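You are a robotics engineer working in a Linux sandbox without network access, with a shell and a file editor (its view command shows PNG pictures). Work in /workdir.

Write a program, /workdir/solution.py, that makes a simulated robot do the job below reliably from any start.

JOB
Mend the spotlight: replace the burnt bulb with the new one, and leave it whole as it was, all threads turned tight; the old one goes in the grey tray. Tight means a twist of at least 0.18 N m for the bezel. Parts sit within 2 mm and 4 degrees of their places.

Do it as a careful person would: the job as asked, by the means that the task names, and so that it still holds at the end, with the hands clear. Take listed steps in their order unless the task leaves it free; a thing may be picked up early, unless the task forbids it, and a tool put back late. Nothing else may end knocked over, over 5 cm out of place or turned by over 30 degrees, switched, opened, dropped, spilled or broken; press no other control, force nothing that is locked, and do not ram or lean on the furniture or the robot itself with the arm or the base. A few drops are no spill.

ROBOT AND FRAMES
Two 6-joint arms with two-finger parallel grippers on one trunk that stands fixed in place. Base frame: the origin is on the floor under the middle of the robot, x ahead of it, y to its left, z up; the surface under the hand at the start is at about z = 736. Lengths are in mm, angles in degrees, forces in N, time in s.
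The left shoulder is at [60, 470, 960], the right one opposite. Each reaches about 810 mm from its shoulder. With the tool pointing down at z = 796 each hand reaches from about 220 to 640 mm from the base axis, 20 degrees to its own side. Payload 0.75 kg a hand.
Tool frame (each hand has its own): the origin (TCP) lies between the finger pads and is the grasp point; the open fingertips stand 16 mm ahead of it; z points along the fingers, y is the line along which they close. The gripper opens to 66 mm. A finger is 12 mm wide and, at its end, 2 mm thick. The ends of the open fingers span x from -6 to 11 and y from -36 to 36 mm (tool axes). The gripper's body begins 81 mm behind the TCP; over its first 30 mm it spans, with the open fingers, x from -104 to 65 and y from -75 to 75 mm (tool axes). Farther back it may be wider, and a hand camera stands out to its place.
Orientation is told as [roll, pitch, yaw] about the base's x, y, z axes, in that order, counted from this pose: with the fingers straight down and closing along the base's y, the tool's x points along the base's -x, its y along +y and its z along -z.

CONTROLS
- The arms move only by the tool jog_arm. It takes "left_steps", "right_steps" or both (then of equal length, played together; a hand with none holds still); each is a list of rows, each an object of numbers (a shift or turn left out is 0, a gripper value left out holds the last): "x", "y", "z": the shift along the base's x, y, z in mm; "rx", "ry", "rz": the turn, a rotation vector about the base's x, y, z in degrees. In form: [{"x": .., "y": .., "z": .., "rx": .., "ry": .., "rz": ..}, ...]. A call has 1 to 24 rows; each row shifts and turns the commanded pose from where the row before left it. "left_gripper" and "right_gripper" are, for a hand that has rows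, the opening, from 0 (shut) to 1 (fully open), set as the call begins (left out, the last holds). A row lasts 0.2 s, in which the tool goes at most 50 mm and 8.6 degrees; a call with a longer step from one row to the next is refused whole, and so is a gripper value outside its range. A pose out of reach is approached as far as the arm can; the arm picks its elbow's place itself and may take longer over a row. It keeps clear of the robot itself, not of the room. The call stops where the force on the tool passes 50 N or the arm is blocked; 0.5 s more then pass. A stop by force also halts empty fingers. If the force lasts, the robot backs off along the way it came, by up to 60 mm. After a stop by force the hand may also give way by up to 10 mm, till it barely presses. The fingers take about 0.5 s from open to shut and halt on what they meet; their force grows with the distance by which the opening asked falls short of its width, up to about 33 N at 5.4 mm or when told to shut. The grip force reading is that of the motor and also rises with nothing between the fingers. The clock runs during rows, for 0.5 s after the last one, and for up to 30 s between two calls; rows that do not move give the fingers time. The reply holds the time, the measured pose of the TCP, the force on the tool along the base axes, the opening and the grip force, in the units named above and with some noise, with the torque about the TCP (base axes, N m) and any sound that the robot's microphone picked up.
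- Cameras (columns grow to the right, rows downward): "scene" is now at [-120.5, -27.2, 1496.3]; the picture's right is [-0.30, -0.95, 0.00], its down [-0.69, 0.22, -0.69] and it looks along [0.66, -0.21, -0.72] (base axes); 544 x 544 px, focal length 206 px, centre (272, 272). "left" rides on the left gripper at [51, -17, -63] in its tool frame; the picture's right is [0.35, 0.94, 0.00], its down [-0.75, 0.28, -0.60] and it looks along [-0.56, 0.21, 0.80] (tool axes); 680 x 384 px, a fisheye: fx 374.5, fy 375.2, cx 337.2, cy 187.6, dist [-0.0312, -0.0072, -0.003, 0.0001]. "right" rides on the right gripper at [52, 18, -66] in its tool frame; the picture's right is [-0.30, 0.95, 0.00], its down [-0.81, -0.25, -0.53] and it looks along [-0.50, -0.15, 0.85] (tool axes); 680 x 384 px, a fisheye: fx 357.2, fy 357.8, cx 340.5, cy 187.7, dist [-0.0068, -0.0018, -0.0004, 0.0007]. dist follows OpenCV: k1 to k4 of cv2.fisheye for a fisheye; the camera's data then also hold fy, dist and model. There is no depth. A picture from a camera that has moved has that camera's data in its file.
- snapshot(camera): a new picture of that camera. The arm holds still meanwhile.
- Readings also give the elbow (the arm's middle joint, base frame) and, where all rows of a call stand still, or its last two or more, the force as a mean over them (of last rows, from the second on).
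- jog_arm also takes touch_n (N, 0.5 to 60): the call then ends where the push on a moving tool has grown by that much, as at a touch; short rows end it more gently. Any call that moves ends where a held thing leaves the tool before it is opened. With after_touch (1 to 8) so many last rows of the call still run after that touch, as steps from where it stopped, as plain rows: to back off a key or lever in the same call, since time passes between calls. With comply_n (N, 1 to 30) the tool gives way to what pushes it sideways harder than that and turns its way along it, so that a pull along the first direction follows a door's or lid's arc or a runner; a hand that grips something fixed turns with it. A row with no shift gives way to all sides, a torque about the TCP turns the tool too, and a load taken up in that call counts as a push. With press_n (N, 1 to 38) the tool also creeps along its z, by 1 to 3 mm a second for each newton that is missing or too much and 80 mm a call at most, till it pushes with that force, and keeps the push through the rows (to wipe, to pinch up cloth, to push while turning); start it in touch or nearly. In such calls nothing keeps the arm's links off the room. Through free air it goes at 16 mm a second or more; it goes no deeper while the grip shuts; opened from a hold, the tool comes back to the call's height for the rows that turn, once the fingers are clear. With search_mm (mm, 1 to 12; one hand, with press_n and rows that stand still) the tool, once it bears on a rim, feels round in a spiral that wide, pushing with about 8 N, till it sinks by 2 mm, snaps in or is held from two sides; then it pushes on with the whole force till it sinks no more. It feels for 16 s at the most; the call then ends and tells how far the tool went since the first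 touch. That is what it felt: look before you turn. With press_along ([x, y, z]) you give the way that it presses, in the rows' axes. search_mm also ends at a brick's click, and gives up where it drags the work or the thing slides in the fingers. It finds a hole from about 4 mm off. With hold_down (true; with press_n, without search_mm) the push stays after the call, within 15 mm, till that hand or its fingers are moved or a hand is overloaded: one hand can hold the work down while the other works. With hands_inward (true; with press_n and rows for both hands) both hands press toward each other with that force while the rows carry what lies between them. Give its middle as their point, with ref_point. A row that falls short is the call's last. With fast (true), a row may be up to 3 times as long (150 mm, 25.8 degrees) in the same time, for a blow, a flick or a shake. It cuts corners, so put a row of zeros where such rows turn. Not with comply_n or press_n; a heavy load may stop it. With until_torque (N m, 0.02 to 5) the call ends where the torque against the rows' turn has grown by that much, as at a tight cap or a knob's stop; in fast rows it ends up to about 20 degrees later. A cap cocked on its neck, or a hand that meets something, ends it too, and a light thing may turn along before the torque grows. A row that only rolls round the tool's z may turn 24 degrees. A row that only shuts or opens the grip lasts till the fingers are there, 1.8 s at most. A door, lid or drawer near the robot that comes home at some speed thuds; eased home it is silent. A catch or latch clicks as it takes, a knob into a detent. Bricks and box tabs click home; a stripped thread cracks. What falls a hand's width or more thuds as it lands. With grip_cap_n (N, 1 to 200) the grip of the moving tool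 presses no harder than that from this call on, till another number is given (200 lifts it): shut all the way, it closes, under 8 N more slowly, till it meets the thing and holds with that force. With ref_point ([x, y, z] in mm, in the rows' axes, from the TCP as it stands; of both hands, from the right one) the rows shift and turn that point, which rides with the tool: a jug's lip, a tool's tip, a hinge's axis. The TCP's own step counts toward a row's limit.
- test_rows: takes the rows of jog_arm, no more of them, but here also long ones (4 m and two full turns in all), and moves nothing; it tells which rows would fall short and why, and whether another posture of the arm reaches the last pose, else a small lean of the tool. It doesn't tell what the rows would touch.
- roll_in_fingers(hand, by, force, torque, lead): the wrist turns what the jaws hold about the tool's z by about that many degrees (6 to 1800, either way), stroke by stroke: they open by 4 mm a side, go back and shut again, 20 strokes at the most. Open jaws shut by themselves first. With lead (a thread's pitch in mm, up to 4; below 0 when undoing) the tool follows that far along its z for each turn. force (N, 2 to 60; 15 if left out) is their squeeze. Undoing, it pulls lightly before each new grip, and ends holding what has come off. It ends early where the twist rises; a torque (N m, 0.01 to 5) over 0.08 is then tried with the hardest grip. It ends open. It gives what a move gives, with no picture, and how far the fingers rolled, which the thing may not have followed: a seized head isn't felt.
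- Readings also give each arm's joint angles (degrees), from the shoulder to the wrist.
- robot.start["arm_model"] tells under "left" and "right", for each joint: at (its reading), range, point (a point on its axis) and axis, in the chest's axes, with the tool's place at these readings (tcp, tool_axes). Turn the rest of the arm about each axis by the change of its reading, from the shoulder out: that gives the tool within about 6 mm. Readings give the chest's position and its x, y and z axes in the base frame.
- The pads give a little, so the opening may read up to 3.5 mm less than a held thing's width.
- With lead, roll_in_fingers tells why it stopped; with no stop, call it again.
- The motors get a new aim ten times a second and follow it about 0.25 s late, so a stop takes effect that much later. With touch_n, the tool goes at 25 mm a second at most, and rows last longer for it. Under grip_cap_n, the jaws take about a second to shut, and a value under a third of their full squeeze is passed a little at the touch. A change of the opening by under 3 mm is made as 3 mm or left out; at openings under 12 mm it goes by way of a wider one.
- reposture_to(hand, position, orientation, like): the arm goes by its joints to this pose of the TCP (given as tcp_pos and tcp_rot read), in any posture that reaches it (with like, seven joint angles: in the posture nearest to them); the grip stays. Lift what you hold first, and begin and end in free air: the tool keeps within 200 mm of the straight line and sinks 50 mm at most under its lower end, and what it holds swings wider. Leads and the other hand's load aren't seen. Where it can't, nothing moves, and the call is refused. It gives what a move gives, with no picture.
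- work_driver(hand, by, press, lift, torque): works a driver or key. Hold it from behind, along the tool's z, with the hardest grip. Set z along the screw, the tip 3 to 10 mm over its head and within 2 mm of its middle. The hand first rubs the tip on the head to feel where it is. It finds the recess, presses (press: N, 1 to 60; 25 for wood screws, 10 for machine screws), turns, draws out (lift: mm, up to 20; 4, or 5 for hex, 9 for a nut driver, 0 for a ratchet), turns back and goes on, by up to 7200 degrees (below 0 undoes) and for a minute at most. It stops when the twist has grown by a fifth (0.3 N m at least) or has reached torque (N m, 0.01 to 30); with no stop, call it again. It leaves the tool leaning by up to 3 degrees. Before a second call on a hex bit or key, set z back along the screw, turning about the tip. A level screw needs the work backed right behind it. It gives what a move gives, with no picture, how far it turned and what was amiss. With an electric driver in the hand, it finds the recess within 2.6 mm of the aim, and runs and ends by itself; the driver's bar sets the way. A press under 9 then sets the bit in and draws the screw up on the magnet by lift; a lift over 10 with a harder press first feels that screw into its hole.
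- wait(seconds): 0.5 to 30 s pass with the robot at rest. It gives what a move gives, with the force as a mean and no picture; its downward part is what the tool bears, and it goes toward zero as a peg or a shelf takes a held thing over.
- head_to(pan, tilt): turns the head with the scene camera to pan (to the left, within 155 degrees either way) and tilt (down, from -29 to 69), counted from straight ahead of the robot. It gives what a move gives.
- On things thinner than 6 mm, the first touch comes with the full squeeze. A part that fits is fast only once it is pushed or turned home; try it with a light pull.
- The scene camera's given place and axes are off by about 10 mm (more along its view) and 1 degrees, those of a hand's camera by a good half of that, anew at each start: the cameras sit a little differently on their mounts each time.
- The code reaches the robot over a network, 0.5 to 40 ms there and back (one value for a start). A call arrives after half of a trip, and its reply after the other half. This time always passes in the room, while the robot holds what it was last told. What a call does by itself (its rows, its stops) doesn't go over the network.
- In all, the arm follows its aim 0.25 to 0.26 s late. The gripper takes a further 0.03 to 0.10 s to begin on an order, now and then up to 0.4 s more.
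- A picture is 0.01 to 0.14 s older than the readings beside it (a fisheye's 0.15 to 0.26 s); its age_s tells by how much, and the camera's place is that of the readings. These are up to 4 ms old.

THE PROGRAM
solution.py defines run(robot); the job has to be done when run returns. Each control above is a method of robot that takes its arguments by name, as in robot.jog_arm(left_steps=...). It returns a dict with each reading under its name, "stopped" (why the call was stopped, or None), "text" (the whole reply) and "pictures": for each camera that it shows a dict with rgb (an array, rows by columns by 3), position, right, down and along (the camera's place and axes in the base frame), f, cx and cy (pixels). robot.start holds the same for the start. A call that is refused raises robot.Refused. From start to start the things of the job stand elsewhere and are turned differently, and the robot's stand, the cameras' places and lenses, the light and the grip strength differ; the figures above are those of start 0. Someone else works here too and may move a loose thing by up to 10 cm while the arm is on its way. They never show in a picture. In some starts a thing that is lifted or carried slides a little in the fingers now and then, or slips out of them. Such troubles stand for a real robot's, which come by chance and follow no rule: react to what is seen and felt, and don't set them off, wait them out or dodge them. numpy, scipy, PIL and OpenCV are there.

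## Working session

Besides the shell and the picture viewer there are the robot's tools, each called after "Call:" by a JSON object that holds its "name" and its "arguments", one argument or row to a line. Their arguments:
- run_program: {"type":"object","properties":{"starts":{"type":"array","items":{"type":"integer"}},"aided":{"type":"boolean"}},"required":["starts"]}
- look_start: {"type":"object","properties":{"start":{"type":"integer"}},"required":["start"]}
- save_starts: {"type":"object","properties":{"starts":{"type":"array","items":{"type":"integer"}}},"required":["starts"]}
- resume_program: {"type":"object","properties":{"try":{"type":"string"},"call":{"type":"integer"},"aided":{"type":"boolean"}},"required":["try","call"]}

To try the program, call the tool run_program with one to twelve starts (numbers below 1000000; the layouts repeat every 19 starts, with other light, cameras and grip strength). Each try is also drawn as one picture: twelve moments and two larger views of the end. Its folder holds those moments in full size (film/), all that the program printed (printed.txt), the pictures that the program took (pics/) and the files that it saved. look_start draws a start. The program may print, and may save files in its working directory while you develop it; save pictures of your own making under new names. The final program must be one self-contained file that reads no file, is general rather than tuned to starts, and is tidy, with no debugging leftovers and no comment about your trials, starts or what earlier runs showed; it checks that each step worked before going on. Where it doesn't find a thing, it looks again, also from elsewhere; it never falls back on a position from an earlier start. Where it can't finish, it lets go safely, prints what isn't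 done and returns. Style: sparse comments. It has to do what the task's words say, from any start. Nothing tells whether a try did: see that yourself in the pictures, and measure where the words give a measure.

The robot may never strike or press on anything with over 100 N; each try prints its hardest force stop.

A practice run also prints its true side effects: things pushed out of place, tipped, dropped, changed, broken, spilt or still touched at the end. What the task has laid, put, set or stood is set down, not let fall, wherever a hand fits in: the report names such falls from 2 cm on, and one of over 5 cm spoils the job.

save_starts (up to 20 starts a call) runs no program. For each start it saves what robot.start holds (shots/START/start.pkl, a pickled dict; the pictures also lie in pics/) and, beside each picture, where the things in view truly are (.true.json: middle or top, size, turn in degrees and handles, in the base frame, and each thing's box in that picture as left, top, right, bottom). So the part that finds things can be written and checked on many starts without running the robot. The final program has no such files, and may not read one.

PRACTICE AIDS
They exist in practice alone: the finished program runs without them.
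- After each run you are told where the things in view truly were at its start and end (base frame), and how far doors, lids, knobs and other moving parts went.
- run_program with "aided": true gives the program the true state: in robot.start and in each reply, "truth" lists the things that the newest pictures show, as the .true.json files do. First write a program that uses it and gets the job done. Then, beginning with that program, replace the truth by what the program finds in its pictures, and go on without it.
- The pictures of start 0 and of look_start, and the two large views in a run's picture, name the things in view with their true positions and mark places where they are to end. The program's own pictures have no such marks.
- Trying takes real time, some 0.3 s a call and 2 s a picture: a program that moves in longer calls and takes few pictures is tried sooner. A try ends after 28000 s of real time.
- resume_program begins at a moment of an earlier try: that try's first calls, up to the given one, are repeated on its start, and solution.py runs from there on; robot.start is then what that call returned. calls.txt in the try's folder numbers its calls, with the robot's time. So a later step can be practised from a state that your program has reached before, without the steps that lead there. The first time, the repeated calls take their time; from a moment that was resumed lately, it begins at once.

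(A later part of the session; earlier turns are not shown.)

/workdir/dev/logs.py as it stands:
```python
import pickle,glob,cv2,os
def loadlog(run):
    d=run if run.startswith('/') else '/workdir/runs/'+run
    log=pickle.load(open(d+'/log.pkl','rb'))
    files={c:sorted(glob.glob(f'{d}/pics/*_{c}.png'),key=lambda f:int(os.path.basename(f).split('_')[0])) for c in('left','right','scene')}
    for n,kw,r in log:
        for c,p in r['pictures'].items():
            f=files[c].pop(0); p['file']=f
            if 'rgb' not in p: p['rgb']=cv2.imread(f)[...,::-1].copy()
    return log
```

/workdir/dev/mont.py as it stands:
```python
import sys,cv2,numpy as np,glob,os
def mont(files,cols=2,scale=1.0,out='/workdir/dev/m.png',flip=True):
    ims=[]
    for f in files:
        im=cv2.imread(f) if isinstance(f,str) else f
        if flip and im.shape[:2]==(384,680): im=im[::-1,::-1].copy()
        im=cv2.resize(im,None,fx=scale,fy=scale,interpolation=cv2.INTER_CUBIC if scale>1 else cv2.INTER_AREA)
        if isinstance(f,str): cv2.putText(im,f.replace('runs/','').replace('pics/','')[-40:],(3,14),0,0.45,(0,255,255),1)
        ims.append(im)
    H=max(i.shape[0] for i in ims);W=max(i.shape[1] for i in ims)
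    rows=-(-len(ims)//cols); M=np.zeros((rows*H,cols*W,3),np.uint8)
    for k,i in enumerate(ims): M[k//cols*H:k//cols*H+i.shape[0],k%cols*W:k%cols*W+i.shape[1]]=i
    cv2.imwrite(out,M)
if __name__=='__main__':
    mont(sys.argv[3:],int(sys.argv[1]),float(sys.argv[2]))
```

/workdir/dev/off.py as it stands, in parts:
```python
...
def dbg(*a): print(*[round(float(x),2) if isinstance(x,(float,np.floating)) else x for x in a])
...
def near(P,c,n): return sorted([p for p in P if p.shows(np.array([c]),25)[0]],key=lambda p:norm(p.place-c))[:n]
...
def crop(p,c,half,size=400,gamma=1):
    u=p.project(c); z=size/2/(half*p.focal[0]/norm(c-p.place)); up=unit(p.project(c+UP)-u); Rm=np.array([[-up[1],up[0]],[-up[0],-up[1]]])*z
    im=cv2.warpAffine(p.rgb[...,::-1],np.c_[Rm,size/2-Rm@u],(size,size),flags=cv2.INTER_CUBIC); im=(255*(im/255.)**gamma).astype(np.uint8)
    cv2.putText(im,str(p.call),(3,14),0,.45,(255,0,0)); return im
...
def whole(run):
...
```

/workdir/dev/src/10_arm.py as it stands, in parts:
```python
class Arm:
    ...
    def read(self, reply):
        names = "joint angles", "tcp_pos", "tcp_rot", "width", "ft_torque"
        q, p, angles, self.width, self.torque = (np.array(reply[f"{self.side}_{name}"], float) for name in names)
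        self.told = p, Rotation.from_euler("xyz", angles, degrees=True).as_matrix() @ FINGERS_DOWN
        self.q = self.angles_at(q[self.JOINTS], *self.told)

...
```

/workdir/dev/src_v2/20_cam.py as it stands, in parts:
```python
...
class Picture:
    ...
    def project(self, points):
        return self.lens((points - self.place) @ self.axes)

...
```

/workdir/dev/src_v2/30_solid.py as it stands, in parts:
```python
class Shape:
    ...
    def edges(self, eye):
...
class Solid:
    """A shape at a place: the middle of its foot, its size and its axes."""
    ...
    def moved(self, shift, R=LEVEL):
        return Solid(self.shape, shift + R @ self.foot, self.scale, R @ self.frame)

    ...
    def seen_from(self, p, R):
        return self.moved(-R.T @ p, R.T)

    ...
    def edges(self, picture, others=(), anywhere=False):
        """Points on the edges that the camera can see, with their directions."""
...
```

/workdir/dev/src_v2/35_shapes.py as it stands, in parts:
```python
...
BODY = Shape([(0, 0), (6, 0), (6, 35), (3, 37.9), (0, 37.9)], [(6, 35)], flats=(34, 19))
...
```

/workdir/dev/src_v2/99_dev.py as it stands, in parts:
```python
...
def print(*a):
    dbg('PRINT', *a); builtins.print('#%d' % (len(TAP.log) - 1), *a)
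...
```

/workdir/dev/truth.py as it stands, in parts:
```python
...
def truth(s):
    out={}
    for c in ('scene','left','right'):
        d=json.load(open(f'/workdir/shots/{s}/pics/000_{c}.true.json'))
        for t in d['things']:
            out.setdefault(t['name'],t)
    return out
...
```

```bash
cd /workdir/dev && python3 - <<'E'
from off import *
ims=[]
for run,names in (('028_start208',['reflector','lens']),('028_start209',['new bulb']),('028_start212',['new bulb']),('028_start215',['reflector','lens']),('028_start219',['burnt bulb'])):
    A,P,S=whole(run)
    c0=[int(l[1:].split()[0]) for l in open(f'/workdir/runs/{run}/dbg.txt') if 'EMULATED' in l][0]
    Q=[p for c,p in P.items() if c>c0+2]
    if run.endswith('219'): Q=[p for p in Q if p.call<425]
    for n in names:
        t=Q[-1].truth[n]; print(run,t)
        c=np.array(t['centre'])+S['shift']
        N=near(Q,c,6)
        for p in N[::2][:3 if 'bulb' in n or run.endswith('215') else 1]: ims.append(crop(p,np.array(p.truth[n]['centre'])+S['shift'],40,240))
mont(ims,6)
E
grep -A40 "EMULATED" /workdir/runs/028_start219/dbg.txt | grep "burnt\|tray" | cut -c1-140
```

```text
028_start208 {'name': 'reflector', 'centre': [321.0, -452.0, 760.0], 'size': [47.0, 47.0, 34.0], 'yaw': -17.0, 'tilt': 73, 'foot_top_z': [723.0, 796.0]}
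028_start208 {'name': 'lens', 'centre': [411.0, -285.0, 748.0], 'size': [47.0, 47.0, 18.0], 'yaw': 72.0, 'tilt': 180, 'foot_top_z': [739.0, 757.0]}
028_start209 {'name': 'new bulb', 'centre': [325.0, 107.0, 749.0], 'size': [26.0, 26.0, 27.0], 'yaw': -139.0, 'tilt': 90, 'foot_top_z': [733.0, 765.0]}
028_start212 {'name': 'new bulb', 'centre': [427.0, 159.0, 757.0], 'size': [24.0, 24.0, 25.0], 'yaw': 146.0, 'tilt': 90, 'foot_top_z': [741.0, 774.0]}
028_start215 {'name': 'reflector', 'centre': [512.0, 65.0, 758.0], 'size': [46.0, 46.0, 33.0], 'yaw': 83.0, 'tilt': 0, 'foot_top_z': [741.0, 774.0]}
028_start215 {'name': 'lens', 'centre': [536.0, -15.0, 750.0], 'size': [46.0, 46.0, 18.0], 'yaw': -125.0, 'tilt': 180, 'foot_top_z': [741.0, 759.0]}
028_start219 {'name': 'burnt bulb', 'centre': [429.0, -91.0, 755.0], 'size': [22.0, 22.0, 23.0], 'yaw': -100.0, 'tilt': 0, 'foot_top_z': [744.0, 767.0]}
#352 PRINT EMULATED slip burnt bulb 2 130 [-71.4 -81.7  25.6]
#369 seated burnt bulb [521.   84.1 773.4] d [-5.   3.1 -2.7] tilt 0.2 m 0.21 err [ 82.6 178.7  30.6] tt 0 
#369 cocked burnt bulb [524.5  73.9 769.6] d [-1.5 -7.1 -6.5] tilt 32.7 m 0.42 err [ 86.1 174.7  25. ] tt 0 
#369 confirm scrap tray [432.8 -29.4 738.5] d [ 6. -4.  0.] tilt 0.0 m 0.34 err [ 5.5 17.2 -0.4] tt 0 
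#373 confirm scrap tray [430.9 -31.5 738.5] d [ 4.1 -6.   0. ] tilt 0.0 m 0.32 err [ 3.6 15.2 -0.4] tt 0 
#377 confirm scrap tray [432.4 -31.4 738.5] d [ 5.6 -5.9  0. ] tilt 0.0 m 0.35 err [ 5.1 15.2 -0.4] tt 0 
#381 confirm scrap tray [433.2 -29.1 738.5] d [ 6.3 -3.7  0. ] tilt 0.0 m 0.38 err [ 5.8 17.5 -0.4] tt 0 
#381 search scrap tray [425.2 -46.5 738.3] d [ -1.6 -21.   -0.3] tilt 0.0 m 0.72 err [-2.1  0.2 -0.6] tt 0 
#381 plan burnt bulb 11.54 ('left', 22, -10, array([425.2, -46.5, 743.1]))
#385 confirm burnt bulb [521.3  69.7 769.6] d [-3.2 -4.2  0. ] tilt 32.7 m 0.26 err [ 82.9 170.6  25. ] tt 0 
#385 PRINT Trying again: the burnt bulb is not where it was
#400 seated burnt bulb [526.5  78.  773.9] d [2.  4.1 4.3] tilt 0.2 m 0.19 err [ 88.2 172.6  31.1] tt 0 
#400 cocked burnt bulb [529.   75.7 768.8] d [ 4.5  1.8 -0.8] tilt 28.4 m 0.38 err [ 87.5 174.8  24.6] tt 0 
#400 confirm scrap tray [426.1 -47.1 738.3] d [ 0.8 -0.7 -0. ] tilt 0.0 m 0.58 err [-1.3 -0.5 -0.6] tt 0 
#400 plan burnt bulb 10.77 ('left', 22, -10, array([426.1, -47.1, 743.1]))
#404 confirm burnt bulb [526.2  74.5 768.8] d [-2.8 -1.2 -0. ] tilt 28.4 m 0.27 err [ 84.6 173.6  24.6] tt 0 old
#404 PRINT Trying again: the burnt bulb is not where it was
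#419 seated burnt bulb [521.3  84.5 773.4] d [-7.7  8.8  4.6] tilt 1.5 m 0.20 err [ 82.7 179.   30.6] tt 0 
#419 cocked burnt bulb [527.3  87.9 771.1] d [-1.7 12.2  2.3] tilt 28.7 m 0.30 err [ 85.5 178.2  26.9] tt 0 
#419 search burnt bulb [437.1 -92.5 743.1] d [ -91.9 -168.2  -25.7] tilt 0.0 m 0.66 err [-1.2  2.1  0.3] tt 0 
#423 confirm scrap tray [420.1 -53.1 738.3] d [-6. -6.  0.] tilt 0.0 m 0.00 err [-7.3 -6.5 -0.6] tt 0 
#427 confirm scrap tray [423.2 -45.1 738.3] d [-2.9  2.   0. ] tilt 0.0 m 0.54 err [-4.2  1.5 -0.6] tt 0 
#427 confirm burnt bulb [436.4 -93.5 743.1] d [-0.7 -1.  -0. ] tilt 0.0 m 0.66 err [-1.9  1.1  0.3] tt 0 
```

View /workdir/dev/m.png

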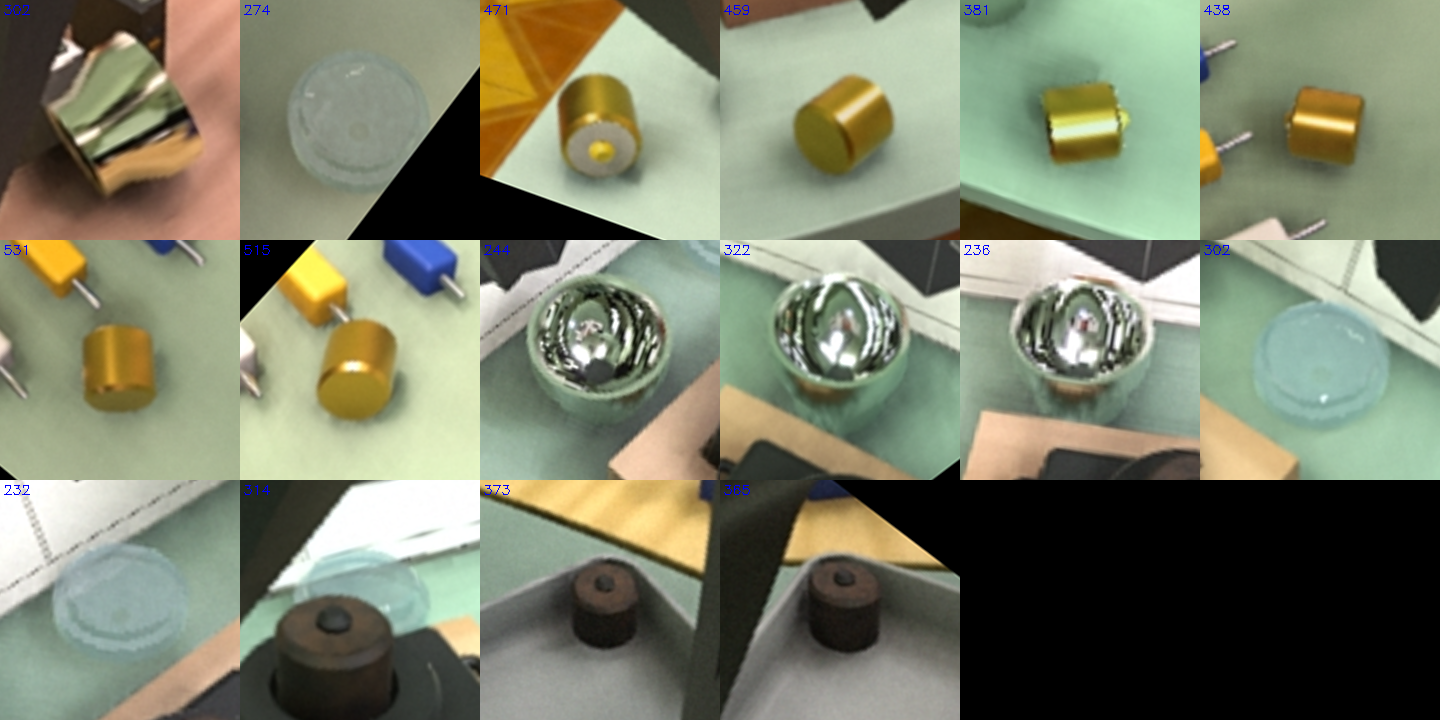

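```bash
cd /workdir/dev && python3 - <<'E'
from off import *
ims=[]
for run in ('028_start218','028_start216','028_start219'):
    A,P,S=whole(run)
    L=open(f'/workdir/runs/{run}/dbg.txt').read().split('\n')
    cs=[int(l[1:].split()[0])+2 for l in L if ' shut ' in l][:2]
    c=cs[-1] if not run.endswith('219') else cs[0]
    c2=min(k for k in P if k>c)
    for k in (c,c2):
        p=P[k]; body=Solid(BODY,*S['fixed'][1])
        if k!=c and run.endswith('218'): body=body.seen_from(P[c].tcp,P[c].tool).moved(p.tcp,p.tool)
        im=(255*(p.rgb[...,::-1]/255.)**.7).astype(np.uint8).copy()
        for u in p.project(body.edges(p)[0]): cv2.circle(im,tuple(u.astype(int)),1,(255,0,0),-1)
        ims.append(cv2.resize(im[::-1,::-1],None,fx=.75,fy=.75))
mont(ims,2)
E
```

```text
(no output)
```

View /workdir/dev/m.png

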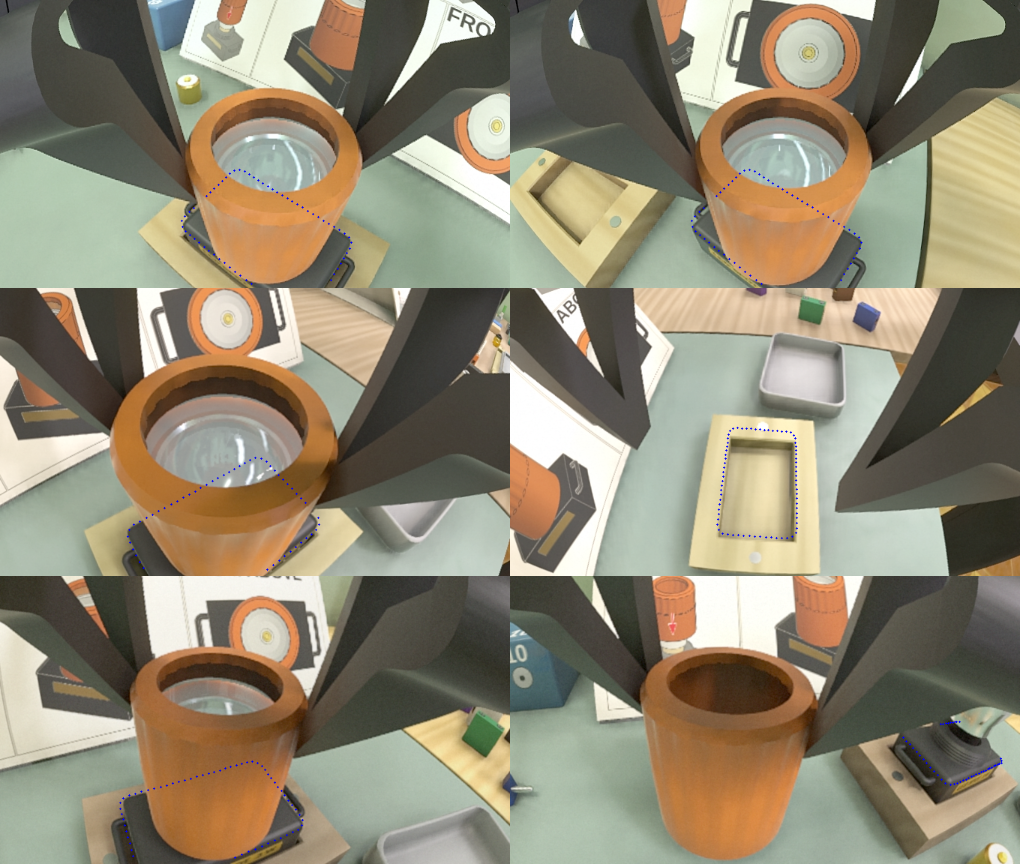

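```bash
cd /workdir/dev && cat src/00_head.py src/10_arm.py
```

```text
"""Mends the spotlight: opens it, swaps the bulb and closes it again."""
import functools
import itertools
from contextlib import suppress

import cv2
import numpy as np
from scipy import ndimage, sparse, spatial
from scipy.spatial.transform import Rotation

UP = np.array([0.0, 0.0, 1.0])
LEVEL = np.eye(3)
FINGERS_DOWN = np.diag([-1.0, 1.0, -1.0])
OPEN = 66.0
TIP = 15.4
TABLE_ABOUT = 736.0
GLARE = np.log(258)


class Failure(Exception):
    """The job cannot go on."""


class Trouble(Failure):
    """A step that did not work, and may work when it is done again."""


class Stopped(Trouble):
    """A move that the robot cut short."""


def turn(vector):
    return Rotation.from_rotvec(np.asarray(vector, float), degrees=True).as_matrix()


def turn_of(matrix):
    return Rotation.from_matrix(matrix).as_rotvec(degrees=True)


def norm(v):
    return np.linalg.norm(v, axis=-1)


def unit(v):
    return v / (norm(v)[..., None] + 1e-12)


def angle(a, b):
    return np.degrees(np.arctan2(norm(np.cross(a, b)), np.sum(a * b, -1)))


def swing(a, b):
    """The shortest turn from direction a to direction b."""
    axis = np.cross(a, b)
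    return turn(angle(a, b) * unit(axis if norm(axis) > 1e-9 else np.cross(a, [0.6, 0.8, 0.0])))


def wrap(degrees):
    return (degrees + 180) % 360 - 180


def heading(degrees):
    a = np.radians(degrees)
    return np.stack([np.cos(a), np.sin(a), 0 * a], -1)


def bearing_of(v):
    return np.degrees(np.arctan2(v[1], v[0]))


def facing(yaw, lean=0.0, roll=0.0):
    """Tool axes with the camera looking toward yaw and the fingers leaning that way."""
    return turn([0, 0, yaw]) @ turn([0, -lean, 0]) @ turn([roll, 0, 0]) @ FINGERS_DOWN



class Arm:
    """One arm, steered joint by joint so that the sag and friction of each can be allowed for."""

    JOINTS = [0, 1, 3, 4, 5, 6]
    BAND = np.array([0.1, 1.25, 0.33, 0.15, 0.18, 0.2])
    WRIST = 200.0

    def __init__(self, robot, side):
        self.robot, self.side = robot, side
        model = robot.start["arm_model"][side]
        chest = np.array(robot.start["chest position"])
        self.zero = np.array(model["at"])[self.JOINTS]
        self.limits = np.array(model["range"])[self.JOINTS]
        self.points = np.array(model["point"])[self.JOINTS] + chest
        self.axes = unit(np.array(model["axis"])[self.JOINTS])
        self.tool = np.array(model["tcp"]) + chest, turn(turn_of(np.array(model["tool_axes"]).T))
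        self.points[5], self.axes[5] = self.tool[0], self.tool[1][:, 2] * np.sign(self.axes[5] @ self.tool[1][:, 2])
        self.shoulder = self.points[1]
        self.hand = np.sign(self.shoulder[1])
        self.offset, self.origin = np.zeros(6), np.zeros(3)
        self.band, self.sag, self.way = self.BAND.copy(), np.array([0, -1.2, 0, 0, 0, 0.0]), np.zeros(6)
        self.read(robot.start)
        self.aim = self.q.copy()
        place, axes = Picture(robot.start["pictures"][side]).told
        self.mount = self.given_mount = (place - self.told[0]) @ self.told[1], self.told[1].T @ axes

    def chain(self, q):
        """TCP, tool axes and Jacobian (per degree) at these joint angles."""
        R, t, axes, points = LEVEL, np.zeros(3), [], []
        for axis, point, change in zip(self.axes, self.points, np.radians(q - self.zero)):
            axes.append(R @ axis)
            points.append(R @ point + t)
            Q = cv2.Rodrigues(axis * change)[0]
            t, R = t + R @ (point - Q @ point), R @ Q
        p, axes = R @ self.tool[0] + t, np.array(axes)
        return p, R @ self.tool[1], np.vstack([np.radians(np.cross(axes, p - points)).T, axes.T])

    def pose(self, q=None):
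        """Where the tool truly is at these joint readings."""
        p, R, _ = self.chain((self.q if q is None else q) + self.offset)
        return p + self.origin, R

    def solve(self, p, R, q=None):
        """Joint readings that give this true pose, or None."""
        if q is None:
            q = [-self.hand * self.bearing(p), 40, 65, 0, 70, self.hand * wrap(bearing_of(-R[:, 0]) - self.bearing(p))]
        q = np.array(q)
        for _ in range(40):
            at, axes, J = self.chain(q + self.offset)
            error = np.r_[p - self.origin - at, turn_of(R @ axes.T)]
            if np.abs(error).max() < 0.005:
                inside = (q > self.limits[:, 0] + 3) & (q < self.limits[:, 1] - 3)
                return q if inside.all() else None
            step = np.linalg.solve(J.T @ J + 1e-4 * np.eye(6), J.T @ error)
            q += step * min(1, 15 / np.abs(step).max())
            q[2] = max(q[2], 22.0)
        return None

    def stretch(self, p, R):
        return norm(p - self.origin - self.WRIST * R[:, 2] - self.shoulder)

    def overreach(self, p, R):
        """Above zero where a pose is too far from the shoulder, below zero where it is too near."""
        hand = p - self.origin - self.shoulder - np.outer([0, self.WRIST], R[:, 2])
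        return max(self.stretch(p, R) - 589, 0) + min(norm(hand[:, :2]).min() - 240, 0)

    def reaches(self, p, R):
        q = None if self.overreach(p, R) else self.solve(p, R)
        return q is not None and q[4] > 20 and abs(q[3]) < 80 and abs(q[5]) < 160

    def bearing(self, p):
        return bearing_of(p - self.origin - self.shoulder)

    def within_reach(self, p, R):
        """The point moved toward or away from the shoulder till the arm reaches it."""
        for _ in range(200):
            beyond = self.overreach(p, R)
            if not beyond:
                break
            p = p - 2 * np.sign(beyond) * heading(self.bearing(p - self.WRIST * R[:, 2]))
        return p

    def angles_at(self, q, p, R):
        """Sharpens the coarsely read joint angles by a finely read pose."""
        at, axes, J = self.chain(q)
        return q + np.linalg.lstsq(np.vstack([J, np.eye(6)]), np.r_[p - at, turn_of(R @ axes.T), np.zeros(6)], rcond=None)[0]

    def read(self, reply):
        names = "joint angles", "tcp_pos", "tcp_rot", "width", "ft_torque"
        q, p, angles, self.width, self.torque = (np.array(reply[f"{self.side}_{name}"], float) for name in names)
        self.told = p, Rotation.from_euler("xyz", angles, degrees=True).as_matrix() @ FINGERS_DOWN
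        self.q = self.angles_at(q[self.JOINTS], *self.told)

    def twist(self):
        return -self.torque @ self.told[1][:, 2]

    def order(self, control, **arguments):
        try:
            reply = control(**arguments)
        except self.robot.Refused as refusal:
            raise Trouble(f"the {self.side} arm refused a move: {refusal}") from refusal
        self.read(reply)
        return reply

    def play(self, aims, width=None, **options):
        """Sends joint aims, one a row."""
        rows, last, (p0, R0, _) = [], self.aim, self.chain(self.aim)
        for aim in aims:
            p, R, _ = self.chain(aim)
            for part in np.linspace(last, aim, 2 + int(max(norm(p - p0) / 45, norm(turn_of(R @ R0.T)) / 8.1)))[1:]:
                p, R, _ = self.chain(part)
                rows.append((part, dict(zip(("x", "y", "z", "rx", "ry", "rz"), np.r_[p - p0, turn_of(R @ R0.T)].tolist()))))
                last, p0, R0 = part, p, R
        if width is not None:
            options[self.side + "_gripper"] = float(np.clip(width / OPEN, 0, 1))
        for first in range(0, len(rows), 24):
            parts, steps = zip(*rows[first:first + 24])
            reply = self.order(self.robot.jog_arm, **{self.side + "_steps": list(steps)}, **options)
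            self.aim = parts[-1]
            if reply["stopped"]:
                self.aim, self.way = self.q + self.lead(self.q, 0), np.zeros(6)
                raise Stopped(f"the {self.side} arm stopped: {reply['stopped']}")

    def load(self, q):
        p, R, _ = self.chain(q)
        return np.array([1, (200 + norm((p - self.WRIST * R[:, 2] - self.shoulder)[:2])) / 700, 1, 1, 1, 1])

    def lead(self, q, way):
        return (self.sag + way * self.band) * self.load(q)

    def follow(self, path, rest=1, free=True, **options):
        """Runs through joint angles, leading each joint by its sag and friction, and learns these in free air."""
        aims, aim, last, run = [], self.aim, self.q, np.zeros(6)
        for q in path:
            moves = np.abs(q - last) > 0.015
            way = np.where(moves, np.sign(q - last), self.way)
            turned = way != self.way
            if turned.any() and not aims:
                aim = np.where(turned, last + self.lead(last, 0.8 * way), aim)
                aims.append(aim)
            run = np.where(turned, 0, run) + np.where(moves, np.abs(q - last), 0)
            aim = np.where(moves, q + self.lead(q, way), aim)
            aims.append(aim)
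            last, self.way = np.where(moves, q, last), way
        self.play(aims + [aim] * rest, **options)
        if free:
            miss = np.clip(np.where(run > 0, last - self.q, 0) / self.load(last), -1.5, 1.5)
            miss *= np.clip(0.15 + 0.5 * np.abs(miss), 0, 0.7)
            wider = np.clip(self.band + 0.4 * miss * self.way, 0.5 * self.BAND, 1.8 * self.BAND) - self.band
            self.band += wider
            self.sag += miss - wider * self.way

    def move(self, p, R, step=5.0, **options):
        """Goes along a straight line."""
        p0, R0 = self.pose()
        rotation, path = turn_of(R @ R0.T), [self.q]
        for part in np.linspace(0, 1, 2 + int(max(norm(p - p0) / step, norm(rotation) / 7)))[1:]:
            path.append(self.solve(p0 + part * (p - p0), turn(part * rotation) @ R0, path[-1]))
            if path[-1] is None:
                raise Trouble(f"the {self.side} arm does not reach")
        self.follow(path[1:], **options)

    def nudge(self, p, R, **options):
        """One short step toward a pose, reversing only the joints that have to."""
        (at, axes), weight = self.pose(), np.array([1, 1, 0.4, 0.9, 0.9, 0.5])
        A, b = self.chain(self.q + self.offset)[2] * weight[:, None], np.r_[p - at, turn_of(R @ axes.T)] * weight

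        def cost(step):
            unsure = (step != 0) * np.where(step * self.way > 0, 0.02, 0.03 + 0.08 * self.band)
            return norm(A @ step - b) ** 2 + 0.02 * step @ step + np.sum((norm(A.T) * unsure) ** 2)

        choices = (A * used for used in itertools.product((0, 1), repeat=6))
        self.follow([self.q + min((np.linalg.solve(B.T @ B + 0.02 * np.eye(6), B.T @ b) for B in choices), key=cost)], **options)

    def settle(self, p, R, within=0.6):
        for _ in range(8):
            at, axes = self.pose()
            if norm((p - at)[:2]) < within and abs(p[2] - at[2]) < 2.5 * within and norm(turn_of(R @ axes.T)) < 0.6 + within:
                return
            self.nudge(p, R)

    def relax(self):
        """Takes the pull off all joints, so that the hand stays where it is when it lets go."""
        self.way = np.zeros(6)
        self.play([self.q + self.lead(self.q, self.way)])

    def grip(self, width):
        self.play([self.aim] * 3, width)

    def snap(self):
        self.play([self.aim])
        return Picture(self.robot.snapshot(camera=self.side)["pictures"][self.side], self)

    def reposture(self, q):
        """Goes to joint angles in a way that leaves the robot's commanded pose exactly known."""
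        p, R, _ = self.chain(q)
        angles = Rotation.from_matrix(R @ FINGERS_DOWN).as_euler("xyz", degrees=True)
        self.order(self.robot.reposture_to, hand=self.side, position=p.tolist(), orientation=angles.tolist(), like=np.insert(q, 2, 0).tolist())
        self.aim, self.way = q.copy(), np.zeros(6)

    def anchor(self):
        """Clears the drift that the robot's commanded pose gathers over many rows."""
        with suppress(Trouble):
            self.reposture(self.q + self.lead(self.q, 0))

    def park(self):
        self.reposture(self.solve(np.array([300, 380 * self.hand, 1050]), facing(-20 * self.hand)))
```

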